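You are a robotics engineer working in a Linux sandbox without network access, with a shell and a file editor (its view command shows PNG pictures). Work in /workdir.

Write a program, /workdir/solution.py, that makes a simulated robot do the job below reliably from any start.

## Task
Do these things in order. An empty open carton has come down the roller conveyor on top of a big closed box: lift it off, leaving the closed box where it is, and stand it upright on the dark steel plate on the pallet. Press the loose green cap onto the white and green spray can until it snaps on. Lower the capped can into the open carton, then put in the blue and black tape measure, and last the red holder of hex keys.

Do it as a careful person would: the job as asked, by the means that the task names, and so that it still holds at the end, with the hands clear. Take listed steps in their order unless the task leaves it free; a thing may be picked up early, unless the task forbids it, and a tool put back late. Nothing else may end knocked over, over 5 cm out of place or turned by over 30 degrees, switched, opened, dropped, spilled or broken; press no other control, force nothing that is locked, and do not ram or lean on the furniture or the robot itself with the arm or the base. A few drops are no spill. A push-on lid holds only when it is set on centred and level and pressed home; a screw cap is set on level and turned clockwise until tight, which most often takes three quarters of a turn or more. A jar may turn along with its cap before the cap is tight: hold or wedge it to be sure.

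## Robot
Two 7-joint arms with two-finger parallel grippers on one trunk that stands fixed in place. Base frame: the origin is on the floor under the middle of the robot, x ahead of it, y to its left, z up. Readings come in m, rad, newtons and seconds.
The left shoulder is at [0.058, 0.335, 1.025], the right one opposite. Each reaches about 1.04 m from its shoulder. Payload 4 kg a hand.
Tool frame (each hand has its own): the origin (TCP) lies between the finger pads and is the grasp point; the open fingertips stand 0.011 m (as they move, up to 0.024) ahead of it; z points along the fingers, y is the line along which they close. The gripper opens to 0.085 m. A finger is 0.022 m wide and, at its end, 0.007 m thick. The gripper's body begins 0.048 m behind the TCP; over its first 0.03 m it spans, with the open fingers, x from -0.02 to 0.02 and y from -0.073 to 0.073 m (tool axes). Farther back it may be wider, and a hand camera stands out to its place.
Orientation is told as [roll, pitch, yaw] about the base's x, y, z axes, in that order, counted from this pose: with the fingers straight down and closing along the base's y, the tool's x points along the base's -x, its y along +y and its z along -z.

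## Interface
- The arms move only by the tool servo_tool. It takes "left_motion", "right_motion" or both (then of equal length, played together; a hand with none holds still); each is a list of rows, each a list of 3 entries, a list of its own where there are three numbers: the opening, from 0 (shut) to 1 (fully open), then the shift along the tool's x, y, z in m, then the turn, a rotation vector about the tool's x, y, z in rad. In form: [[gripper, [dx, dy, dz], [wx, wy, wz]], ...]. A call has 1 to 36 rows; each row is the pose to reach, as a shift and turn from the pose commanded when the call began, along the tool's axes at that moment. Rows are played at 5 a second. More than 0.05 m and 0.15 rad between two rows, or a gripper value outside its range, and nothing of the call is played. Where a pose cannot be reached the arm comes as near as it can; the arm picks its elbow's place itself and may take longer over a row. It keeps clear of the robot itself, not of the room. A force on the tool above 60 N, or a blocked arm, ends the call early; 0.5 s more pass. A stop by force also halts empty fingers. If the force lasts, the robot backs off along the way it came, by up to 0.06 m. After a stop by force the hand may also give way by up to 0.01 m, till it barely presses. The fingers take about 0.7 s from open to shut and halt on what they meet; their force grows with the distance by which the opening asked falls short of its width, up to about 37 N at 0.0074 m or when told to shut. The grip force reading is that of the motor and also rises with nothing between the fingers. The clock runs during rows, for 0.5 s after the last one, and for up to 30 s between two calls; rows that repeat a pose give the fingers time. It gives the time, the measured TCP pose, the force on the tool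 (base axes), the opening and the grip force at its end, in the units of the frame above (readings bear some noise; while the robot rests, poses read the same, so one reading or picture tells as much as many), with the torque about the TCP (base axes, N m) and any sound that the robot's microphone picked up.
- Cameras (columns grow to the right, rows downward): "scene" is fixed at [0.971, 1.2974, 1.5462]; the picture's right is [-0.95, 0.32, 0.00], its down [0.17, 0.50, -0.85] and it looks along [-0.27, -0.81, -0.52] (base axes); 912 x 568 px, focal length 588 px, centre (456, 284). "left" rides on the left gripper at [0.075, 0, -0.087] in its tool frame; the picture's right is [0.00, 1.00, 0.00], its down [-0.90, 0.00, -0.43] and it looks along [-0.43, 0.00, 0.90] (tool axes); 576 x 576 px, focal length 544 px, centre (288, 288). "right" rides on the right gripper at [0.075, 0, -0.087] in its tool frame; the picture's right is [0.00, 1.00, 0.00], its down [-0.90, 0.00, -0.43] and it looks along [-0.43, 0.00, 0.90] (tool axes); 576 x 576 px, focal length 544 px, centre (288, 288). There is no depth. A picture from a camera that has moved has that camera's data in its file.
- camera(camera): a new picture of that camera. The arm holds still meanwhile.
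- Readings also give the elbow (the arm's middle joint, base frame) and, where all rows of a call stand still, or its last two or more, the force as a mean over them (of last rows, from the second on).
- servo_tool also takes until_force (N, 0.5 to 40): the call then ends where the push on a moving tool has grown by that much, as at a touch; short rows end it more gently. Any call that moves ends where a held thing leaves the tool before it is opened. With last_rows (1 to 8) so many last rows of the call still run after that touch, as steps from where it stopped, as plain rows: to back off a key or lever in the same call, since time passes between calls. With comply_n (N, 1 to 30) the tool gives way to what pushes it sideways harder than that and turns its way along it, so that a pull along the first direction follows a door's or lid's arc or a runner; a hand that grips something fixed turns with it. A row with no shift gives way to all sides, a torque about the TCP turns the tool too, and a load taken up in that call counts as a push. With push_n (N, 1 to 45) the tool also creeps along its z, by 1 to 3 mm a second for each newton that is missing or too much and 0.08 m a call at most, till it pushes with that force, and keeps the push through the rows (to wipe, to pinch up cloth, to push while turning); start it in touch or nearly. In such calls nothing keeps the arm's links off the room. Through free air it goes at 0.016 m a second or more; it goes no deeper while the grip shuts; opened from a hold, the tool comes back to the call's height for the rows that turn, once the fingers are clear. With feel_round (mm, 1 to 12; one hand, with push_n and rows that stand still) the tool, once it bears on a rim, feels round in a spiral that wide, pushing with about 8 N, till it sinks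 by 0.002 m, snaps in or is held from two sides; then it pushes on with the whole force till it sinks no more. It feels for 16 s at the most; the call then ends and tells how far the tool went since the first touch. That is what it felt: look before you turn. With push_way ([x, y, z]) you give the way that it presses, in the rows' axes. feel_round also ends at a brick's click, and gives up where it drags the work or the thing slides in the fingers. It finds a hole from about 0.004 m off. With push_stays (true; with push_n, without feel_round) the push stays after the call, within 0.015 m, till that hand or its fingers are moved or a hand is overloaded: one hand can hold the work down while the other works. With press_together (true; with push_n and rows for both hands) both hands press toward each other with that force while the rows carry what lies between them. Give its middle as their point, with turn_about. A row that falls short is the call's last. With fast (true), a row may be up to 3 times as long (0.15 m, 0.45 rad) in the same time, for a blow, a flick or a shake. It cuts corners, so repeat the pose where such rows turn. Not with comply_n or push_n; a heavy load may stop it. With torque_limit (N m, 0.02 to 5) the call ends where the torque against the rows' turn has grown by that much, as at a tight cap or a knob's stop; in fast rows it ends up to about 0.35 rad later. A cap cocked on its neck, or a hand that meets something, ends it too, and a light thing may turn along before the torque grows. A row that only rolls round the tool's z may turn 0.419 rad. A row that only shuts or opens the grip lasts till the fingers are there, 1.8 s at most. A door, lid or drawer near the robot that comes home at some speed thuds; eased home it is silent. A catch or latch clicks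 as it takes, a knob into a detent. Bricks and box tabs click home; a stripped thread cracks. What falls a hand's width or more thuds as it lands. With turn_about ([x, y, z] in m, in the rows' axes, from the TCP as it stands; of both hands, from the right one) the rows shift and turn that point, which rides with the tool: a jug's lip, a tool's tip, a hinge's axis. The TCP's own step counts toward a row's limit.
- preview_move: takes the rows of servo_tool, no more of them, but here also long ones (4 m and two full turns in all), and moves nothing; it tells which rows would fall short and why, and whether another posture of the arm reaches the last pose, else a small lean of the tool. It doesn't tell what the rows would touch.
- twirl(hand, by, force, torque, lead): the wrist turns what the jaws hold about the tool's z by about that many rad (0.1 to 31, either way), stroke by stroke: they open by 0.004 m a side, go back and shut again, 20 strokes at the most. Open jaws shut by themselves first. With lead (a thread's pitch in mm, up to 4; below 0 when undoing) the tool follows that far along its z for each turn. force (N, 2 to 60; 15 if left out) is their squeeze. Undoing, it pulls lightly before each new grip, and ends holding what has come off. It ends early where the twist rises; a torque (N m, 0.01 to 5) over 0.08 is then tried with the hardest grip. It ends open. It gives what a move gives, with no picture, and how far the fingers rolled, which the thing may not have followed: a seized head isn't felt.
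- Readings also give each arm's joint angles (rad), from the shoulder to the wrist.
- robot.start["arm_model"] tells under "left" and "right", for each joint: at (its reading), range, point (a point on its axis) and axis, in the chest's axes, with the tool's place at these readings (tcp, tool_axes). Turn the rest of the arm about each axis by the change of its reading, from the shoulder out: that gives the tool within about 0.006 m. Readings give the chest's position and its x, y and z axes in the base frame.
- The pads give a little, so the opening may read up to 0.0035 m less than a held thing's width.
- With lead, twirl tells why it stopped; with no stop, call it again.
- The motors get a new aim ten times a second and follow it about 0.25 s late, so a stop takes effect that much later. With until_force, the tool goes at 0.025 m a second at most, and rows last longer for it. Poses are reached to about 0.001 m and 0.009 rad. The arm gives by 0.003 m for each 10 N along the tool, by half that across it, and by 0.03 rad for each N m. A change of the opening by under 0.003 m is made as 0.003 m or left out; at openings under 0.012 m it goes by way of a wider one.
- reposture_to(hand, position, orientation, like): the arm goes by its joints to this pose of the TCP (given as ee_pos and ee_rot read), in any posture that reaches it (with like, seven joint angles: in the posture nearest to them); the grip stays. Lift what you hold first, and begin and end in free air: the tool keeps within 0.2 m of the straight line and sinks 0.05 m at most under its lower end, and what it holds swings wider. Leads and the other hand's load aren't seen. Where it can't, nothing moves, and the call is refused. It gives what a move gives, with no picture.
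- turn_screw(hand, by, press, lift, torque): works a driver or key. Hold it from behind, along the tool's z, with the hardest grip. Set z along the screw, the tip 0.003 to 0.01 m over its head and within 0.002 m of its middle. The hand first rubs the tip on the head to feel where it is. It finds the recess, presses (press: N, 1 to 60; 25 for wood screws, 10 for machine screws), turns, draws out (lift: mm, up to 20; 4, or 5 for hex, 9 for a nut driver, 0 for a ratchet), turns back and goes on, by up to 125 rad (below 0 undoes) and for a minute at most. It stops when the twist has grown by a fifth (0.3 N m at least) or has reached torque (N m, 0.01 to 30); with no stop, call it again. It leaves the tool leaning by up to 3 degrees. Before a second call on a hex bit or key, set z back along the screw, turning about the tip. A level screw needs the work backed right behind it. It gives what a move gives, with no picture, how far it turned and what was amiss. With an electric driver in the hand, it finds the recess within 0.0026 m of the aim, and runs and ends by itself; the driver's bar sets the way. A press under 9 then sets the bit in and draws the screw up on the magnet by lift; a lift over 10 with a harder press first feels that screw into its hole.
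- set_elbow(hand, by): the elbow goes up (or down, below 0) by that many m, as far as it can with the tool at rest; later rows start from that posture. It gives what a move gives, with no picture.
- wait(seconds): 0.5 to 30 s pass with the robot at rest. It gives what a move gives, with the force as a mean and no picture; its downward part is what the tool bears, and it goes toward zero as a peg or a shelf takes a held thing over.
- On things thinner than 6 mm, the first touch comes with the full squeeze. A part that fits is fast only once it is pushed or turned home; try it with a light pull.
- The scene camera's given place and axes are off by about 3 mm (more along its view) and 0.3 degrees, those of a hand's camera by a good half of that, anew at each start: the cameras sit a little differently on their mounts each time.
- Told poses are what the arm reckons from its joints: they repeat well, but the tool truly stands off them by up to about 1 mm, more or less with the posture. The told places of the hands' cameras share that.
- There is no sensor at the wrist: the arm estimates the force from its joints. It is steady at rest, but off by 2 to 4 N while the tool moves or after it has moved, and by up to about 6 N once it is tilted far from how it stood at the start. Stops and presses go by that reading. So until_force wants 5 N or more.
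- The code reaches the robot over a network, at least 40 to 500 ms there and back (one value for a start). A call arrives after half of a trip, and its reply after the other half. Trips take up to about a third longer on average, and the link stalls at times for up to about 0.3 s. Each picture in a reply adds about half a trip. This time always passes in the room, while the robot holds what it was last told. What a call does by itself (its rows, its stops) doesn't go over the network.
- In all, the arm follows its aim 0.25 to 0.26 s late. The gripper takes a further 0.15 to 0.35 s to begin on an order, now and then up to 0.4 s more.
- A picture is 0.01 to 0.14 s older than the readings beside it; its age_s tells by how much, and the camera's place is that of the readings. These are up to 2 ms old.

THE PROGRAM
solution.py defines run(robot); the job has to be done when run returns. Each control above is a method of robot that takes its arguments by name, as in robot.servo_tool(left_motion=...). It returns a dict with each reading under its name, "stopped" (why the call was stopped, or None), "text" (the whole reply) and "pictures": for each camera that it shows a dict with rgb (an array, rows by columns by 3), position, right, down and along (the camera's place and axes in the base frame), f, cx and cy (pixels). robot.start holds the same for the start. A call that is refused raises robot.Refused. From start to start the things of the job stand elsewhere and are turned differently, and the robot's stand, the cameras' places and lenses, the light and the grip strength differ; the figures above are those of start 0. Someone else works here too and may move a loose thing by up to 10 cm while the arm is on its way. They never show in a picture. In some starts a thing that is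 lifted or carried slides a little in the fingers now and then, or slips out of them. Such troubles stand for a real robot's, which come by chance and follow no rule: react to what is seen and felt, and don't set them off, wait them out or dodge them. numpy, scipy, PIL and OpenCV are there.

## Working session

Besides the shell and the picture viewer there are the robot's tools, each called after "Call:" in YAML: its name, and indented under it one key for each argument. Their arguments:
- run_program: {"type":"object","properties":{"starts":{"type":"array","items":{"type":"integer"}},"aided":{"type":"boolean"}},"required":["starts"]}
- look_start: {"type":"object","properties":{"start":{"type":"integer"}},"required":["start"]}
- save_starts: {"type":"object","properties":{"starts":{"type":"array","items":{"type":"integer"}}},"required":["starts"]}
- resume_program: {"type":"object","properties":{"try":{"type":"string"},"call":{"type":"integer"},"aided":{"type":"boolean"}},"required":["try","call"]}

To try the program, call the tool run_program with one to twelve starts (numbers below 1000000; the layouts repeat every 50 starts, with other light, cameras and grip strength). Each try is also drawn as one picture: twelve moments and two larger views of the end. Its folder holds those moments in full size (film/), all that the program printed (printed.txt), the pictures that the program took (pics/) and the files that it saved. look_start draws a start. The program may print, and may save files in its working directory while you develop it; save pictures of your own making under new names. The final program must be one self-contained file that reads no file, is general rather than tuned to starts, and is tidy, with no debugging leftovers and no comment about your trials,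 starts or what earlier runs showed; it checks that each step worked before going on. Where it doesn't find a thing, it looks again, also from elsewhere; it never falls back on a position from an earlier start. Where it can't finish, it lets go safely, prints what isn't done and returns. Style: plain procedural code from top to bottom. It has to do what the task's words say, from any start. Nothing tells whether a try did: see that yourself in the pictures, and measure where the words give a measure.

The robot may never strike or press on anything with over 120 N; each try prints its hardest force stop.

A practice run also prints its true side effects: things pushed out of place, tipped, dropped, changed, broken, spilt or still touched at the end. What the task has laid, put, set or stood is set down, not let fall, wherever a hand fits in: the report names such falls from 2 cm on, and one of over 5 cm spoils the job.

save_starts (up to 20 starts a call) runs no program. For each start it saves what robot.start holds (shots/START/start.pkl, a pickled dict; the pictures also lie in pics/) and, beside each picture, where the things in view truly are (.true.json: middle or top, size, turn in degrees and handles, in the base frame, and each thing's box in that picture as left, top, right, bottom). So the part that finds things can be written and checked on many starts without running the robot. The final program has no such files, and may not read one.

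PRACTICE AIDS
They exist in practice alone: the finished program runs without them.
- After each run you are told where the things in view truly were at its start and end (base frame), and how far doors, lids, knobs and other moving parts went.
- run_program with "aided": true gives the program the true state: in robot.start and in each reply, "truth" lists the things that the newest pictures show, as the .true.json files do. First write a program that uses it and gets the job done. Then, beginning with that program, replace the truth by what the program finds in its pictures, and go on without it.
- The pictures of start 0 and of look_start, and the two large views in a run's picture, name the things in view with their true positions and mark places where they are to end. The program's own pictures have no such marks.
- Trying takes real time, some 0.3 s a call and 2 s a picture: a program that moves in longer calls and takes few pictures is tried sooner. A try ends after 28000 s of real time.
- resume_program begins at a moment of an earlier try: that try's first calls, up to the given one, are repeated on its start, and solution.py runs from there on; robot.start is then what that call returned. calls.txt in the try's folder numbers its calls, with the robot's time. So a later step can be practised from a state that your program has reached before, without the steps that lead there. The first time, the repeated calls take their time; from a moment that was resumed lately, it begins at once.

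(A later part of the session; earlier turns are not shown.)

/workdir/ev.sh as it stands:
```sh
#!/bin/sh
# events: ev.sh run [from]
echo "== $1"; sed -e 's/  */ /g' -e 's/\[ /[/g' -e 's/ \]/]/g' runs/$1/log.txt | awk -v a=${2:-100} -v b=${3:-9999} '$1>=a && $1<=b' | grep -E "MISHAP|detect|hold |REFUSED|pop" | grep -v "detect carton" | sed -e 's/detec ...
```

Call:
run_program:
  starts: [85,86,87,88,89,90,91,92,93,94,95,96]
  aided: true

```text
start 85: the program ran to its end; ended at 396 s after 199 calls; force stops 0; side effects: none; picture: runs/042_start85/film.png
truly, at the start (base frame, m): open cardboard box middle [0.922, 0.478, 0.93], turned -135.0 degrees; steel plate top [0.63, -0.912, 0.728], turned -135.0 degrees; chain lube can middle [0.631, -0.454, 0.809], turned 12.0 degrees; tape measure middle [0.683, -0.383, 0.761], turned 123.0 degrees; hex key set middle [0.719, -0.609, 0.742], turned 14.0 degrees; cardboard box middle [0.926, 0.477, 0.695], turned -135.0 degrees
truly, at the end (base frame, m): open cardboard box middle [0.357, -0.792, 0.818], turned 79.0 degrees; steel plate top [0.63, -0.912, 0.728], turned -135.0 degrees; chain lube can middle [0.323, -0.704, 0.815], turned -28.0 degrees; tape measure middle [0.305, -0.84, 0.75], turned 169.0 degrees; hex key set middle [0.384, -0.795, 0.748], turned -100.0 degrees; cardboard box middle [0.926, 0.477, 0.695], turned -135.0 degrees; lid middle [0.323, -0.704, 0.887], turned 174.0 degrees
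The cap slipped out of the right hand.
The tape slipped out of the right hand.
The tape slipped out of the right hand.
The tape slipped out of the right hand.
All done.

start 86: the program ran to its end; ended at 297 s after 126 calls; force stops 0; side effects: none; picture: runs/042_start86/film.png
truly, at the start (base frame, m): open cardboard box middle [0.922, 0.478, 0.93], turned -135.0 degrees; steel plate top [0.63, -0.912, 0.728], turned -135.0 degrees; chain lube can middle [0.453, -0.415, 0.809], turned -7.0 degrees; tape measure middle [0.774, -0.39, 0.761], turned -3.0 degrees; hex key set middle [0.524, -0.597, 0.742], turned -148.0 degrees; cardboard box middle [0.926, 0.477, 0.695], turned -135.0 degrees
truly, at the end (base frame, m): open cardboard box middle [0.305, -0.813, 0.818], turned 109.0 degrees; steel plate top [0.63, -0.912, 0.728], turned -135.0 degrees; chain lube can middle [0.319, -0.722, 0.815], turned -18.0 degrees; tape measure middle [0.333, -0.862, 0.767], turned -115.0 degrees; hex key set middle [0.273, -0.801, 0.748], turned 110.0 degrees; cardboard box middle [0.926, 0.478, 0.695], turned -135.0 degrees; lid middle [0.319, -0.722, 0.887], turned -175.0 degrees
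All done.

start 87: the program ran to its end; ended at 457 s after 200 calls; force stops 0; side effects: none; picture: runs/042_start87/film.png
truly, at the start (base frame, m): open cardboard box middle [0.922, 0.478, 0.93], turned -135.0 degrees; steel plate top [0.63, -0.912, 0.728], turned -135.0 degrees; chain lube can middle [0.531, -0.435, 0.809], turned -82.0 degrees; tape measure middle [0.621, -0.478, 0.761], turned -129.0 degrees; hex key set middle [0.77, -0.477, 0.742], turned 4.0 degrees; cardboard box middle [0.926, 0.477, 0.695], turned -135.0 degrees
truly, at the end (base frame, m): open cardboard box middle [0.32, -0.799, 0.818], turned 109.0 degrees; steel plate top [0.63, -0.912, 0.728], turned -135.0 degrees; chain lube can middle [0.335, -0.704, 0.815], turned -92.0 degrees; tape measure middle [0.359, -0.828, 0.75], turned 65.0 degrees; hex key set middle [0.26, -0.749, 0.748], turned -26.0 degrees; cardboard box middle [0.926, 0.477, 0.695], turned -135.0 degrees; lid middle [0.335, -0.704, 0.887], turned -174.0 degrees
The tape slipped out of the right hand.
The right arm stopped in row 1 (right hand): the held thing left the tool; the commanded pose is now the measured one.
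The tape slipped out of the right hand.
The tape slipped out of the right hand.
The right arm stopped in row 1 (right hand): the held thing left the tool; the commanded pose is now the measured one.
The tape slipped out of the right hand.
All done.

start 88: the program ran to its end; ended at 273 s after 125 calls; force stops 0; side effects: none; picture: runs/042_start88/film.png
truly, at the start (base frame, m): open cardboard box middle [0.922, 0.478, 0.93], turned -135.0 degrees; steel plate top [0.629, -0.912, 0.728], turned -135.0 degrees; chain lube can middle [0.607, -0.356, 0.809], turned 64.0 degrees; tape measure middle [0.719, -0.326, 0.761], turned 48.0 degrees; hex key set middle [0.389, -0.426, 0.742], turned -67.0 degrees; cardboard box middle [0.926, 0.477, 0.695], turned -135.0 degrees
truly, at the end (base frame, m): open cardboard box middle [0.352, -0.784, 0.818], turned 79.0 degrees; steel plate top [0.629, -0.912, 0.728], turned -135.0 degrees; chain lube can middle [0.321, -0.697, 0.815], turned 8.0 degrees; tape measure middle [0.32, -0.83, 0.767], turned -56.0 degrees; hex key set middle [0.379, -0.775, 0.748], turned -101.0 degrees; cardboard box middle [0.926, 0.477, 0.695], turned -135.0 degrees; lid middle [0.321, -0.697, 0.887], turned 111.0 degrees
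All done.

start 89: the program ran to its end; ended at 318 s after 144 calls; force stops 0; side effects: none; picture: runs/042_start89/film.png
truly, at the start (base frame, m): open cardboard box middle [0.922, 0.478, 0.93], turned -135.0 degrees; steel plate top [0.63, -0.912, 0.728], turned -135.0 degrees; chain lube can middle [0.687, -0.327, 0.809], turned -57.0 degrees; tape measure middle [0.658, -0.546, 0.761], turned 168.0 degrees; hex key set middle [0.459, -0.518, 0.742], turned 170.0 degrees; cardboard box middle [0.926, 0.477, 0.695], turned -135.0 degrees
truly, at the end (base frame, m): open cardboard box middle [0.348, -0.784, 0.818], turned 180.0 degrees; steel plate top [0.63, -0.912, 0.728], turned -135.0 degrees; chain lube can middle [0.435, -0.745, 0.815], turned -101.0 degrees; tape measure middle [0.351, -0.794, 0.767], turned 45.0 degrees; hex key set middle [0.275, -0.763, 0.748], turned 180.0 degrees; cardboard box middle [0.926, 0.477, 0.695], turned -135.0 degrees; lid middle [0.435, -0.745, 0.887], turned 166.0 degrees
The fingers did not close well on the key holder.
All done.

start 90: the program ran to its end; ended at 265 s after 125 calls; force stops 0; side effects: none; picture: runs/042_start90/film.png
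truly, at the start (base frame, m): open cardboard box middle [0.364, 0.99, 0.93], turned -90.0 degrees; chain lube can middle [0.835, 0.113, 0.809], turned -69.0 degrees; tape measure middle [0.815, 0.264, 0.761], turned -149.0 degrees; hex key set middle [0.791, -0.113, 0.742], turned -38.0 degrees; cardboard box middle [0.367, 0.992, 0.695], turned -90.0 degrees
truly, at the end (base frame, m): open cardboard box middle [0.752, -0.446, 0.818], turned 89.0 degrees; chain lube can middle [0.835, 0.113, 0.809], turned -69.0 degrees; tape measure middle [0.815, 0.264, 0.761], turned -149.0 degrees; hex key set middle [0.791, -0.113, 0.742], turned -38.0 degrees; cardboard box middle [0.367, 0.992, 0.695], turned -90.0 degrees
The cap slipped out of the right hand.
The cap slipped out of the right hand.
The cap slipped out of the right hand.
There is no room for the lying cap.
There is no room for the lying cap.
There is no room for the lying cap.
There is no room for the lying cap.
There is no room for the lying cap.
There is no room for the lying cap.
There is no room for the lying cap.
Not done: capping the can, packing the can, packing the tape measure, packing the hex keys

start 91: the program ran to its end; ended at 291 s after 127 calls; force stops 0; side effects: none; picture: runs/042_start91/film.png
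truly, at the start (base frame, m): open cardboard box middle [0.922, 0.478, 0.93], turned -135.0 degrees; steel plate top [0.629, -0.912, 0.728], turned -135.0 degrees; chain lube can middle [0.456, -0.33, 0.809], turned -102.0 degrees; tape measure middle [0.687, -0.482, 0.761], turned 61.0 degrees; hex key set middle [0.812, -0.513, 0.742], turned 128.0 degrees; cardboard box middle [0.926, 0.477, 0.695], turned -135.0 degrees
truly, at the end (base frame, m): open cardboard box middle [0.321, -0.815, 0.818], turned 89.0 degrees; steel plate top [0.629, -0.912, 0.728], turned -135.0 degrees; chain lube can middle [0.366, -0.734, 0.815], turned -148.0 degrees; tape measure middle [0.358, -0.854, 0.767], turned -136.0 degrees; hex key set middle [0.291, -0.842, 0.748], turned 90.0 degrees; cardboard box middle [0.926, 0.477, 0.695], turned -135.0 degrees; lid middle [0.366, -0.734, 0.887], turned 165.0 degrees
All done.

start 92: the program ran to its end; ended at 312 s after 145 calls; force stops 0; side effects: none; picture: runs/042_start92/film.png
truly, at the start (base frame, m): open cardboard box middle [0.264, 0.99, 0.93], turned -90.0 degrees; steel plate top [1.04, -0.2, 0.728], turned -90.0 degrees; chain lube can middle [0.546, -0.098, 0.809], turned -85.0 degrees; tape measure middle [0.826, 0.134, 0.761], turned -111.0 degrees; hex key set middle [0.78, -0.015, 0.742], turned 42.0 degrees; cardboard box middle [0.267, 0.992, 0.695], turned -90.0 degrees
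truly, at the end (base frame, m): open cardboard box middle [0.654, -0.437, 0.818], turned 90.0 degrees; steel plate top [1.04, -0.2, 0.728], turned -90.0 degrees; chain lube can middle [0.591, -0.365, 0.815], turned -115.0 degrees; tape measure middle [0.611, -0.483, 0.767], turned 180.0 degrees; hex key set middle [0.68, -0.393, 0.748], turned 90.0 degrees; cardboard box middle [0.267, 0.992, 0.695], turned -90.0 degrees; lid middle [0.591, -0.365, 0.887], turned -135.0 degrees
All done.

start 93: the program ran to its end; ended at 319 s after 130 calls; force stops 0; side effects: none; picture: runs/042_start93/film.png
truly, at the start (base frame, m): open cardboard box middle [0.922, 0.407, 0.93], turned -135.0 degrees; steel plate top [0.629, -0.983, 0.728], turned -135.0 degrees; chain lube can middle [0.339, -0.503, 0.809], turned -143.0 degrees; tape measure middle [0.601, -0.59, 0.761], turned -51.0 degrees; hex key set middle [0.811, -0.562, 0.742], turned -69.0 degrees; cardboard box middle [0.926, 0.407, 0.695], turned -135.0 degrees
truly, at the end (base frame, m): open cardboard box middle [0.347, -0.813, 0.818], turned 79.0 degrees; steel plate top [0.629, -0.983, 0.728], turned -135.0 degrees; chain lube can middle [0.316, -0.725, 0.815], turned -169.0 degrees; tape measure middle [0.301, -0.845, 0.767], turned -56.0 degrees; hex key set middle [0.39, -0.809, 0.748], turned 34.0 degrees; cardboard box middle [0.926, 0.407, 0.695], turned -135.0 degrees; lid middle [0.316, -0.725, 0.887], turned 169.0 degrees
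All done.

start 94: the program ran to its end; ended at 314 s after 127 calls; force stops 0; side effects: none; picture: runs/042_start94/film.png
truly, at the start (base frame, m): open cardboard box middle [0.922, 0.478, 0.93], turned -135.0 degrees; steel plate top [0.63, -0.912, 0.728], turned -135.0 degrees; chain lube can middle [0.639, -0.525, 0.809], turned -118.0 degrees; tape measure middle [0.793, -0.47, 0.761], turned 129.0 degrees; hex key set middle [0.706, -0.348, 0.742], turned 64.0 degrees; cardboard box middle [0.926, 0.477, 0.695], turned -135.0 degrees
truly, at the end (base frame, m): open cardboard box middle [0.324, -0.81, 0.818], turned 110.0 degrees; steel plate top [0.63, -0.912, 0.728], turned -135.0 degrees; chain lube can middle [0.34, -0.717, 0.815], turned -129.0 degrees; tape measure middle [0.378, -0.87, 0.767], turned 154.0 degrees; hex key set middle [0.297, -0.804, 0.748], turned -71.0 degrees; cardboard box middle [0.926, 0.477, 0.695], turned -135.0 degrees; lid middle [0.34, -0.717, 0.887], turned -172.0 degrees
All done.

start 95: the program ran to its end; ended at 408 s after 180 calls; force stops 0; side effects: none; picture: runs/042_start95/film.png
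truly, at the start (base frame, m): open cardboard box middle [0.922, 0.478, 0.93], turned -135.0 degrees; steel plate top [0.63, -0.912, 0.728], turned -135.0 degrees; chain lube can middle [0.501, -0.518, 0.809], turned -166.0 degrees; tape measure middle [0.711, -0.354, 0.761], turned 37.0 degrees; hex key set middle [0.757, -0.549, 0.742], turned 0.0 degrees; cardboard box middle [0.926, 0.477, 0.695], turned -135.0 degrees
truly, at the end (base frame, m): open cardboard box middle [0.335, -0.812, 0.818], turned 79.0 degrees; steel plate top [0.63, -0.912, 0.728], turned -135.0 degrees; chain lube can middle [0.306, -0.724, 0.815], turned 150.0 degrees; tape measure middle [0.292, -0.846, 0.767], turned -56.0 degrees; hex key set middle [0.362, -0.827, 0.748], turned -101.0 degrees; cardboard box middle [0.926, 0.477, 0.695], turned -135.0 degrees; lid middle [0.306, -0.724, 0.887], turned 165.0 degrees
The cap did not snap on.
The capped can slipped out of the right hand.
The key holder slipped out of the right hand.
All done.

start 96: the program ran to its end; ended at 328 s after 145 calls; force stops 0; side effects: none; picture: runs/042_start96/film.png
truly, at the start (base frame, m): open cardboard box middle [0.264, 0.94, 0.93], turned -90.0 degrees; steel plate top [1.04, -0.25, 0.728], turned -90.0 degrees; chain lube can middle [0.556, -0.046, 0.809], turned -60.0 degrees; tape measure middle [0.702, 0.195, 0.761], turned -106.0 degrees; hex key set middle [0.834, 0.144, 0.742], turned -26.0 degrees; cardboard box middle [0.267, 0.942, 0.695], turned -90.0 degrees
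truly, at the end (base frame, m): open cardboard box middle [0.653, -0.424, 0.818], turned 89.0 degrees; steel plate top [1.04, -0.25, 0.728], turned -90.0 degrees; chain lube can middle [0.59, -0.358, 0.815], turned -91.0 degrees; tape measure middle [0.71, -0.409, 0.767], turned -135.0 degrees; hex key set middle [0.669, -0.496, 0.752], turned -91.0 degrees; cardboard box middle [0.267, 0.942, 0.695], turned -90.0 degrees; lid middle [0.59, -0.358, 0.887], turned -136.0 degrees
The key holder slipped out of the right hand.
All done.
```

```bash
cd /workdir && ./ev.sh 042_start90 100; sed -e 's/  */ /g' runs/042_start90/log.txt | awk '$1>=120' | grep -v PIC | cut -c1-150 | head -90
```

```text
== 042_start90
 122.0 hold cap [0. 0. 0. 0.785] tilt 45 worth 0.98
 139.9 !! The cap slipped out of the right hand.
 145.4 can 0.51 err [2.5 -1.1 -4.8] yaw 0 tilt 0
 145.4 fallen can 0.18 err [-21.1 -13.6 -4.8] yaw -84 tilt 0
 148.5 can 0.53 err [2.2 -1.5 -4.8] yaw 0 tilt 0
 148.5 fallen can 0.15 err [-26.5 -6.5 -4.8] yaw 79 tilt 0
 152.0 cap 0.67 err [1.1 -2. -4.8] yaw -0 tilt 0
 152.0 upturned cap 0.67 err [1.1 -2. -4.8] yaw -0 tilt 0
 152.0 lying cap 0.25 err [3.6 3.7 -4.8] yaw -14 tilt 0
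 155.4 cap 0.66 err [0.8 -1.7 -4.8] yaw -0 tilt 0
 155.4 upturned cap 0.66 err [0.8 -1.7 -4.8] yaw -0 tilt 0
 155.4 lying cap 0.22 err [4.7 3.5 -4.8] yaw -29 tilt 0
 155.4 hold cap [0. 0. 0. 0.785] tilt 45 worth 0.98
 173.7 !! The cap slipped out of the right hand.
 178.9 can 0.51 err [2.6 -1.1 -5.1] yaw 0 tilt 0
 178.9 capped can 0.10 err [-101.4 -72.7 -5.1] yaw 0 tilt 0
 178.9 fallen can 0.18 err [-9.3 -8.8 -5.1] yaw -80 tilt 0
 182.4 can 0.53 err [2.2 -1.3 -5.1] yaw 0 tilt 0
 182.4 capped can 0.10 err [-98.6 -54.2 -5.1] yaw 0 tilt 0
 182.4 fallen can 0.17 err [-29.6 -9.1 -5.1] yaw 83 tilt 0
 186.4 cap 0.67 err [1. -2.1 -5.1] yaw -0 tilt 0
 186.4 upturned cap 0.67 err [1. -2.1 -5.1] yaw -0 tilt 0
 186.4 lying cap 0.27 err [2.3 -1.5 -5.1] yaw -67 tilt 0
 189.9 cap 0.66 err [0.8 -1.5 -5.1] yaw -0 tilt 0
 189.9 upturned cap 0.66 err [0.8 -1.5 -5.1] yaw -0 tilt 0
 189.9 lying cap 0.22 err [7.1 0. -5.1] yaw -54 tilt 0
 189.9 hold cap [0. 0. 0. 0.524] tilt 45 worth 0.98
 206.9 !! The cap slipped out of the right hand.
 211.9 can 0.50 err [2.6 -1.1 -4.9] yaw 0 tilt 0
 211.9 capped can 0.12 err [-69.9 -4.2 -4.9] yaw 0 tilt 0
 211.9 fallen can 0.24 err [-26.8 18.2 -4.9] yaw 59 tilt 0
 215.4 can 0.54 err [2.4 -1.2 -4.9] yaw 0 tilt 0
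 215.4 capped can 0.12 err [-75.7 -6.1 -4.9] yaw 0 tilt 0
 215.4 fallen can 0.22 err [-9.3 16. -4.9] yaw 63 tilt 0
 219.5 cap 0.60 err [1. -0.4 -4.9] yaw -0 tilt 180
 219.5 upturned cap 0.60 err [1. -0.4 -4.9] yaw -0 tilt 180
 219.5 lying cap 0.37 err [3.4 -0.2 -4.9] yaw 3 tilt 180
 223.0 cap 0.59 err [1.6 -2.2 -4.9] yaw -0 tilt 180
 223.0 upturned cap 0.59 err [1.6 -2.2 -4.9] yaw -0 tilt 180
 223.0 lying cap 0.26 err [-5.5 -4.1 -4.9] yaw -6 tilt 180
 238.1 !! There is no room for the lying cap.
 122.0 #49 repos r 0 [ 0.679 -0.433 1.238] w0.0848/0 F [ 0. 1. -2.] q [-0.2 0.4 -0. 0.9 0. 1.3 -0. ] 
 122.0 detect carton 0.46 [ 0.752 -0.45 0.724 1.557] err [-0. -3.6 -3.7] yaw 0 tilt 0
 122.0 STEP cap_can
 122.0 hold cap [0. 0. 0. 0.785] tilt 45 worth 0.98
 127.5 #51 servo r 16 [0.602 0.178 0.973] w0.0848/0 F [-1. -0. -1.] q [ 0.6 0.7 -0.2 1.5 0.2 0.2 -0.2] 
 127.5 refit cap 0.74 [0.641 0.218 0.724 0. ] err [ 1. -1.5 -3.7] yaw -0 tilt 0
 130.2 #53 servo r 4 [0.603 0.182 0.816] w0.0848/0 F [0. 1. 0.] q [ 0.7 0.9 -0. 1.6 0.2 -0.1 -0.2] 
 130.2 refit cap 0.75 [0.641 0.219 0.723 0. ] err [ 1. -0.8 -4.8] yaw -0 tilt 0
 130.2 plate err -4.8
 131.7 #55 servo r 1 [0.604 0.182 0.815] w0.0848/0 F [1. 0. 0.] q [ 0.7 0.9 -0. 1.6 0.2 -0.1 -0.2] 
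 135.5 #56 servo r 16 [0.641 0.22 0.762] w0.0848/0 F [-1. -1. -1.] q [ 0.7 1.1 -0. 1.3 0.2 -0.1 -0.2] 
 137.0 #57 servo r 1 [0.642 0.219 0.762] w0.0627/8 F [-1. -0. -1.] q [ 0.7 1.1 -0. 1.3 0.2 -0.1 -0.2] 
 138.3 #58 servo r 3 [0.64 0.22 0.807] w0.0595/0 F [ 1. -0. -0.] q [ 0.7 1. -0. 1.3 0.2 0. -0.2] stopped in row 3 (right hand): the held thing left th
 139.9 #59 wait r 0 [0.64 0.22 0.807] w0.0595/0 F [ 1. -0. -1.] q [ 0.7 1. -0. 1.3 0.2 0. -0.2] 
 139.9 MISHAP The cap slipped out of the right hand.
 141.7 #60 servo r 6 [0.64 0.219 0.973] w0.0595/0 F [ 0. -2. -2.] q [ 0.7 0.8 -0.2 1.2 0.2 0.4 -0.1] 
 143.2 #61 servo r 1 [0.64 0.22 0.974] w0.0851/0 F [ 0. -2. -2.] q [ 0.7 0.8 -0.1 1.2 0.2 0.4 -0.1] 
 145.4 #62 repos r 0 [0.719 0.044 1.139] w0.0851/0 F [-1. -0. -1.] q [ 0.5 0.6 -0. 1. 0. 0.9 0. ] 
 145.4 detect can 0.51 [0.838 0.112 0.723 0. ] err [ 2.5 -1.1 -4.8] yaw 0 tilt 0
 145.4 detect fallen can 0.18 [0.814 0.099 0.723 3.61 ] err [-21.1 -13.6 -4.8] yaw -84 tilt 0
 148.5 #64 repos r 0 [0.756 0.065 1.107] w0.0851/0 F [-1. 1. -2.] q [ 0.5 0.7 -0. 0.8 0. 0.9 0. ] 
 148.5 detect can 0.53 [0.837 0.112 0.723 0. ] err [ 2.2 -1.5 -4.8] yaw 0 tilt 0
 148.5 detect fallen can 0.15 [0.809 0.106 0.723 3.312] err [-26.5 -6.5 -4.8] yaw 79 tilt 0
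 152.0 #66 repos r 0 [0.585 0.167 1.156] w0.0851/0 F [-1. 0. -0.] q [ 0.7 0.6 -0. 0.8 0. 1.2 -0. ] 
 152.0 detect cap 0.67 [0.64 0.216 0.723 0. ] err [ 1.1 -2. -4.8] yaw -0 tilt 0
 152.0 detect upturned cap 0.67 [0.64 0.216 0.723 0. ] err [ 1.1 -2. -4.8] yaw -0 tilt 0
 152.0 detect lying cap 0.25 [0.643 0.222 0.723 1.21 ] err [ 3.6 3.7 -4.8] yaw -14 tilt 0
 155.4 #68 repos r 0 [0.606 0.184 1.006] w0.0851/0 F [-0. -1. -1.] q [ 0.7 0.8 -0. 1. 0. 0.9 -0. ] 
 155.4 detect cap 0.66 [0.64 0.216 0.723 0. ] err [ 0.8 -1.7 -4.8] yaw -0 tilt 0
 155.4 detect upturned cap 0.66 [0.64 0.216 0.723 0. ] err [ 0.8 -1.7 -4.8] yaw -0 tilt 0
 155.4 detect lying cap 0.22 [0.644 0.221 0.723 0.947] err [ 4.7 3.5 -4.8] yaw -29 tilt 0
 155.4 hold cap [0. 0. 0. 0.785] tilt 45 worth 0.98
 158.9 #70 servo r 3 [0.602 0.179 0.974] w0.0851/0 F [-1. -1. -1.] q [ 0.7 0.7 -0.1 1.5 0. 0.2 0. ] 
 158.9 refit cap 0.74 [0.64 0.217 0.723 0. ] err [ 0.9 -1.5 -4.8] yaw -0 tilt 0
 160.9 #72 servo r 4 [0.603 0.18 0.814] w0.0851/0 F [-1. 0. -2.] q [ 0.7 0.9 -0.1 1.6 0. -0.1 0. ] 
 160.9 refit cap 0.75 [0.64 0.217 0.723 0. ] err [ 0.9 -0.7 -5.1] yaw -0 tilt 0
 160.9 plate err -5.1
 162.3 #74 servo r 1 [0.603 0.18 0.815] w0.0851/0 F [-1. 1. -2.] q [ 0.7 0.9 -0.1 1.6 0. -0.1 0. ] 
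 166.1 #75 servo r 16 [0.639 0.217 0.761] w0.0851/0 F [-2. 1. -0.] q [ 0.7 1.1 -0. 1.3 0. -0.1 0. ] 
 168.1 #76 servo r 1 [0.639 0.216 0.762] w0.0624/7 F [-2. 0. -0.] q [ 0.7 1.1 -0. 1.3 0. -0.1 0. ] 
 169.3 #77 servo r 3 [0.64 0.217 0.805] w0.0624/7 F [-1. -2. -2.] q [ 0.7 1. -0. 1.3 0. -0. 0. ] 
 172.1 #78 servo r 13 [0.721 0.045 0.903] w0.0592/0 F [ 0. 1. -0.] q [ 0.5 0.8 -0. 1.5 0. 0.1 0. ] stopped in row 11 (right hand): the held thing left
 173.7 #79 wait r 0 [0.721 0.045 0.903] w0.0592/0 F [0. 0. 0.] q [ 0.5 0.8 -0. 1.5 0. 0.1 0. ] 
 173.7 MISHAP The cap slipped out of the right hand.
 175.1 #80 servo r 3 [0.721 0.044 0.973] w0.0592/0 F [-1. -0. -1.] q [ 0.5 0.7 -0. 1.4 0. 0.3 0. ] 
 176.3 #81 servo r 1 [0.721 0.044 0.973] w0.0851/0 F [-1. -0. -1.] q [ 0.5 0.7 -0. 1.4 0. 0.3 0. ] 
 178.9 #82 repos r 0 [0.719 0.044 1.139] w0.0851/0 F [ 1. -0. -1.] q [ 0.5 0.6 -0. 1. 0. 0.8 -0. ] 
 178.9 detect can 0.51 [0.838 0.112 0.723 0. ] err [ 2.6 -1.1 -5.1] yaw 0 tilt 0
 178.9 detect capped can 0.10 [0.734 0.04 0.723 0. ] err [-101.4 -72.7 -5.1] yaw 0 tilt 0
 178.9 detect fallen can 0.18 [0.826 0.104 0.723 0.537] err [-9.3 -8.8 -5.1] yaw -80 tilt 0
 182.4 #84 repos r 0 [0.756 0.065 1.107] w0.0851/0 F [-1. -1. -2.] q [ 0.5 0.7 -0. 0.8 0. 0.8 -0. ] 
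 182.4 detect can 0.53 [0.837 0.112 0.723 0. ] err [ 2.2 -1.3 -5.1] yaw 0 tilt 0
 182.4 detect capped can 0.10 [0.736 0.059 0.723 0. ] err [-98.6 -54.2 -5.1] yaw 0 tilt 0
 182.4 detect fallen can 0.17 [0.805 0.104 0.723 3.389] err [-29.6 -9.1 -5.1] yaw 83 tilt 0
 186.4 #86 repos r 0 [0.654 0.006 1.156] w0.0851/0 F [ 1. -0. -2.] q [ 0.5 0.5 -0. 1. 0. 1.1 -0. ] 
 186.4 detect cap 0.67 [0.727 0.043 0.723 0. ] err [ 1. -2.1 -5.1] yaw -0 tilt 0
 186.4 detect upturned cap 0.67 [0.727 0.043 0.723 0. ] err [ 1. -2.1 -5.1] yaw -0 tilt 0
 186.4 detect lying cap 0.27 [0.728 0.043 0.723 3.087] err [ 2.3 -1.5 -5.1] yaw -67 tilt 0
 189.9 #88 repos r 0 [0.686 0.02 1.005] w0.0851/0 F [-0. -1. 0.] q [ 0.5 0.7 -0. 1.2 0. 0.8 0. ] 
 189.9 detect cap 0.66 [0.727 0.044 0.723 0. ] err [ 0.8 -1.5 -5.1] yaw -0 tilt 0
 189.9 detect upturned cap 0.66 [0.727 0.044 0.723 0. ] err [ 0.8 -1.5 -5.1] yaw -0 tilt 0
 189.9 detect lying cap 0.22 [0.733 0.045 0.723 0.17 ] err [ 7.1 0. -5.1] yaw -54 tilt 0
 189.9 hold cap [0. 0. 0. 0.524] tilt 45 worth 0.98
 193.3 #90 servo r 3 [0.681 0.017 0.974] w0.0851/0 F [-1. -1. -1.] q [ 0.5 0.6 -0. 1.6 0. 0.2 -0. ] 
 193.3 refit cap 0.73 [0.728 0.044 0.723 0. ] err [ 1.5 -1.1 -5.1] yaw -0 tilt 0
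 195.3 #92 servo r 4 [0.682 0.018 0.814] w0.0851/0 F [-1. -2. -1.] q [ 0.5 0.9 -0. 1.7 0. -0.2 0. ] 
 195.3 refit cap 0.74 [0.727 0.044 0.723 0. ] err [ 1. -0.9 -4.9] yaw -0 tilt 0
 195.3 plate err -4.9
 196.7 #94 servo r 1 [0.681 0.017 0.814] w0.0851/0 F [-2. -2. 0.] q [ 0.5 0.9 -0. 1.7 0. -0.2 -0. ] 
 200.5 #95 servo r 15 [0.727 0.044 0.762] w0.0851/0 F [ 1. 2. -1.] q [ 0.5 1. -0. 1.5 0. -0.2 -0. ] 
 202.3 #96 servo r 1 [0.727 0.044 0.762] w0.0621/7 F [ 1. 1. -0.] q [ 0.5 1. -0. 1.5 0. -0.2 -0. ] 
 203.6 #97 servo r 3 [0.727 0.044 0.807] w0.0621/7 F [ 1. -1. -2.] q [ 0.5 1. -0. 1.5 0. -0.1 0. ] 
 205.3 #98 servo r 8 [0.72 0.044 0.919] w0.0592/0 F [-0. -1. 1.] q [ 0.5 0.8 -0. 1.5 0. 0.1 -0. ] stopped in row 7 (right hand): the held thing left t
 206.9 #99 wait r 0 [0.719 0.044 0.919] w0.0592/0 F [-1. -2. -2.] q [ 0.5 0.8 -0. 1.5 0. 0.1 -0. ] 
 206.9 MISHAP The cap slipped out of the right hand.
 207.9 #100 servo r 2 [0.719 0.044 0.973] w0.0592/0 F [ 0. -1. -2.] q [ 0.5 0.7 -0. 1.4 0. 0.3 -0. ] 
 209.3 #101 servo r 1 [0.719 0.044 0.973] w0.0851/0 F [-0. -1. -2.] q [ 0.5 0.7 -0. 1.4 0. 0.3 -0. ] 
 211.9 #102 repos r 0 [0.719 0.044 1.139] w0.0851/0 F [-0. -0. -1.] q [ 0.5 0.6 -0. 1. 0. 0.8 0. ] 
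 211.9 detect can 0.50 [0.838 0.112 0.723 0. ] err [ 2.6 -1.1 -4.9] yaw 0 tilt 0
 211.9 detect capped can 0.12 [0.765 0.109 0.723 0. ] err [-69.9 -4.2 -4.9] yaw 0 tilt 0
 211.9 detect fallen can 0.24 [0.808 0.131 0.723 2.972] err [-26.8 18.2 -4.9] yaw 59 tilt 0
 215.4 #104 repos r 0 [0.755 0.065 1.106] w0.0851/0 F [ 0. -1. -3.] q [ 0.5 0.7 -0. 0.8 0. 0.9 0. ] 
 215.4 detect can 0.54 [0.837 0.112 0.723 0. ] err [ 2.4 -1.2 -4.9] yaw 0 tilt 0
 215.4 detect capped can 0.12 [0.759 0.107 0.723 0. ] err [-75.7 -6.1 -4.9] yaw 0 tilt 0
 215.4 detect fallen can 0.22 [ 0.826 0.129 0.723 -0.098] err [-9.3 16. -4.9] yaw 63 tilt 0
 219.5 #106 repos r 0 [0.669 0.015 1.16 ] w0.0851/0 F [ 0. -0. 0.] q [ 0.5 0.6 -0. 0.8 0. 1.2 0. ] 
 219.5 detect cap 0.60 [0.768 0.136 0.723 0. ] err [ 1. -0.4 -4.9] yaw -0 tilt 180
 219.5 detect upturned cap 0.60 [0.768 0.136 0.723 0. ] err [ 1. -0.4 -4.9] yaw -0 tilt 180
 219.5 detect lying cap 0.37 [0.77 0.136 0.723 0.652] err [ 3.4 -0.2 -4.9] yaw 3 tilt 180
 223.0 #108 repos r 0 [0.719 0.103 1.003] w0.0851/0 F [-0. -1. -0.] q [ 0.6 0.8 -0. 0.9 0. 0.9 -0. ] 
```

View /workdir/runs/042_start90/film.png

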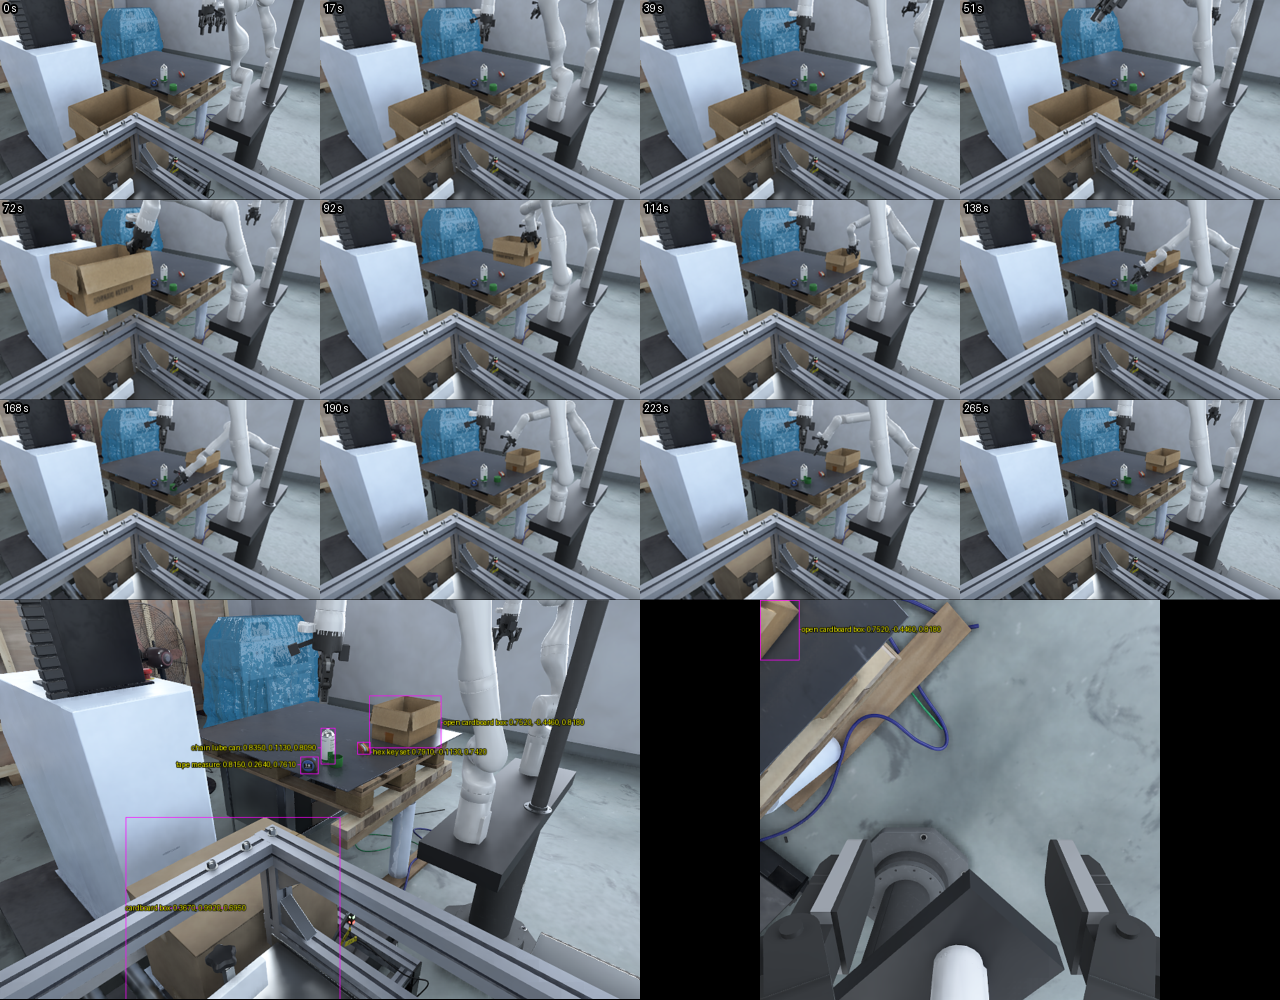

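```bash
cd /workdir && sed -e 's/  */ /g' runs/042_start87/log.txt | awk '$1>=225 && $1<=300' | grep -v -E "PIC|detect" | cut -c1-150 | head -50; ./ev.sh 042_start87 220 | cut -c1-90
```

```text
 226.7 #94 servo r 3 [ 0.622 -0.48 0.85 ] w0.0664/0 F [ 0. 2. -0.] q [-0.4 0.9 -0.4 1.3 0.3 1.1 0.9] 
 226.7 refit tape 0.32 [ 0.617 -0.484 0.727 0.826] err [-3.8 -6.3 -1.1] yaw -4 tilt 1
 228.5 #96 servo r 1 [ 0.618 -0.484 0.848] w0.0659/0 F [ 1. 2. -1.] q [-0.5 0.8 -0.4 1.3 0.3 1.1 0.9] 
 232.3 #97 servo r 15 [ 0.616 -0.485 0.774] w0.0659/0 F [-1. -0. -1.] q [-0.4 0.9 -0.3 1.3 0.3 0.9 0.9] 
 234.3 #98 servo r 1 [ 0.616 -0.485 0.774] w0.0319/28 F [-1. -0. -1.] q [-0.4 0.9 -0.3 1.3 0.3 0.9 0.9] 
 235.7 #99 servo r 3 [ 0.618 -0.484 0.821] w0.0313/2 F [1. 1. 0.] q [-0.4 0.9 -0.3 1.3 0.3 1. 0.9] 
 237.5 #100 wait r 0 [ 0.617 -0.484 0.819] w0.0191/0 F [1. 1. 1.] q [-0.4 0.9 -0.3 1.3 0.3 1. 0.9] 
 237.5 MISHAP The tape slipped out of the right hand.
 238.3 #101 servo r 6 [ 0.618 -0.484 0.826] w0.0191/0 F [0. 0. 0.] q [-0.4 0.9 -0.3 1.3 0.3 1. 0.9] stopped in row 1 (right hand): the held thing left
 238.3 MISHAP The right arm stopped in row 1 (right hand): the held thing left the tool; the commanded pose is now the measured one.
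 240.8 #102 servo r 5 [ 0.618 -0.484 0.976] w0.0191/0 F [-0. 2. -0.] q [-0.4 0.7 -0.4 1.1 0.2 1.4 0.9] 
 243.4 #103 servo r 1 [ 0.618 -0.484 0.977] w0.0853/0 F [-0. 2. 0.] q [-0.4 0.7 -0.4 1.1 0.2 1.4 0.9] 
 247.1 #104 repos r 0 [ 0.315 -0.802 1.248] w0.0853/0 F [1. 2. 1.] q [-1.1 0.3 0.1 0.9 -0. 1.6 0. ] 
 251.2 #106 repos r 0 [ 0.601 -0.48 1.166] w0.0853/0 F [2. 3. 2.] q [-0.3 0.3 -0. 1.2 -0. 1.2 0. ] 
 255.1 #108 repos r 0 [ 0.586 -0.475 1.033] w0.0853/0 F [1. 2. 1.] q [-0.3 0.3 -0. 1.7 0. 0.7 0. ] 
 255.1 hold tape [-0. -0. -0. 0.] tilt 0 worth 0.97
 260.1 #110 servo r 1 [ 0.586 -0.474 1.033] w0.0664/0 F [1. 2. 2.] q [-0.3 0.3 -0. 1.7 0. 0.7 0. ] 
 262.8 #111 servo r 9 [ 0.62 -0.483 0.977] w0.0664/0 F [-1. 1. 0.] q [-0.4 0.7 -0.2 1. 0.1 1.4 1. ] 
 262.8 refit tape 0.42 [ 0.623 -0.483 0.727 0.817] err [ 0.6 -2. -1.1] yaw -0 tilt 1
 265.2 #113 servo r 3 [ 0.622 -0.483 0.848] w0.0664/0 F [ 0. 3. -0.] q [-0.4 0.8 -0.2 1.3 0.2 1.1 1. ] 
 265.2 refit tape 0.33 [ 0.618 -0.488 0.727 0.754] err [-4. -6.5 -1.1] yaw -4 tilt 1
 267.0 #115 servo r 1 [ 0.618 -0.487 0.85 ] w0.0664/0 F [ 0. 4. -1.] q [-0.4 0.8 -0.2 1.3 0.2 1.1 0.9] 
 271.0 #116 servo r 16 [ 0.618 -0.488 0.773] w0.0664/0 F [-1. 3. 0.] q [-0.4 0.9 -0.2 1.3 0.2 0.9 0.9] 
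 272.6 #117 servo r 1 [ 0.618 -0.488 0.774] w0.0319/27 F [-1. 3. 1.] q [-0.4 0.9 -0.2 1.3 0.2 0.9 0.9] 
 274.0 #118 servo r 3 [ 0.617 -0.487 0.818] w0.0319/28 F [-1. 1. -3.] q [-0.4 0.9 -0.2 1.3 0.2 1. 0.9] 
 276.9 #119 servo r 25 [ 0.538 -0.617 0.823] w0.0195/0 F [-1. 1. -1.] q [-0.6 0.8 -0. 1.4 0. 0.9 0.6] stopped in row 8 (right hand): the held thing le
 278.7 #120 wait r 0 [ 0.538 -0.617 0.823] w0.0195/0 F [-1. 2. -0.] q [-0.6 0.8 -0. 1.4 0. 0.9 0.6] 
 278.7 MISHAP The tape slipped out of the right hand.
 280.8 #121 servo r 6 [ 0.538 -0.617 0.978] w0.0195/0 F [ 1. 2. -2.] q [-0.6 0.6 -0. 1.2 0. 1.3 0.7] 
 282.5 #122 servo r 1 [ 0.538 -0.617 0.977] w0.0848/0 F [ 1. 2. -2.] q [-0.6 0.6 -0. 1.2 0. 1.3 0.7] 
 285.4 #123 repos r 0 [ 0.315 -0.803 1.248] w0.0848/0 F [ 0. 4. -0.] q [-1.1 0.3 0. 0.9 -0. 1.6 0. ] 
 289.0 #125 repos r 0 [ 0.541 -0.618 1.167] w0.0848/0 F [-0. 2. 2.] q [-0.6 0.3 -0. 1.1 0. 1.3 0. ] 
 293.0 #127 repos r 0 [ 0.541 -0.565 1.034] w0.0848/0 F [ 1. 4. -0.] q [-0.5 0.3 -0. 1.6 0. 0.8 0. ] 
 293.0 hold tape [-0. -0. -0. 0.] tilt 0 worth 0.98
 297.9 #129 servo r 1 [ 0.541 -0.566 1.034] w0.0659/0 F [1. 4. 0.] q [-0.5 0.3 -0. 1.6 -0. 0.8 0. ] 
== 042_start87
 237.5 !! The tape slipped out of the right hand.
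 238.3 !! The right arm stopped in row 1 (right hand): the held thing left the tool; the c
 251.2 tape 0.52 err [-2.9 -2.3 -1.1] yaw -0 tilt 1
 251.2 lying tape 0.13 err [1.2 -11.5 -1.1] yaw 80 tilt 1
 255.1 tape 0.42 err [-2. -2.2 -1.1] yaw -2 tilt 1
 255.1 lying tape 0.12 err [0. -9.9 -1.1] yaw 26 tilt 1
 255.1 hold tape [-0. -0. -0. 0.] tilt 0 worth 0.97
 278.7 !! The tape slipped out of the right hand.
 289.0 tape 0.41 err [-5.1 1.1 -1.1] yaw 0 tilt 1
 289.0 lying tape 0.17 err [-5.5 -6.5 -1.1] yaw 37 tilt 1
 293.0 tape 0.43 err [-2. -2. -1.1] yaw -1 tilt 1
 293.0 lying tape 0.14 err [7.7 -5.7 -1.1] yaw -56 tilt 1
 293.0 hold tape [-0. -0. -0. 0.] tilt 0 worth 0.98
 313.1 !! The tape slipped out of the right hand.
 313.9 !! The right arm stopped in row 1 (right hand): the held thing left the tool; the c
 324.7 tape 0.43 err [-2.2 -0.7 -1.1] yaw 0 tilt 1
 324.7 lying tape 0.16 err [7. -7.4 -1.1] yaw -62 tilt 1
 328.7 tape 0.45 err [-2.7 -1.9 -1.1] yaw 0 tilt 1
 328.7 lying tape 0.15 err [7. -4.9 -1.1] yaw -57 tilt 1
 328.7 hold tape [-0. -0. -0. 0.] tilt 0 worth 0.97
 352.7 !! The tape slipped out of the right hand.
 360.9 tape 0.25 err [-4.4 -19.1 -1.1] yaw -0 tilt 90
 360.9 lying tape 0.49 err [-1.6 -1.6 -1.1] yaw -2 tilt 90
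 364.8 tape 0.32 err [-3.3 -19.4 -1.1] yaw -0 tilt 90
 364.8 lying tape 0.47 err [-1.4 -2.7 -1.1] yaw -1 tilt 90
 364.8 hold lying tape [0. 0. 0. 0.] tilt 0 worth 0.97
 409.4 tape 0.27 err [-18.6 6.3 -7.1] yaw -1 tilt 90
 409.4 lying tape 0.47 err [-3.3 -2.5 -7.1] yaw -1 tilt 90
 409.4 hold key holder [-0. -0. -0. 0.] tilt 8 worth 0.54
 456.6 key holder 0.44 err [-3. -0.2 -7.1] yaw 0 tilt 0
```

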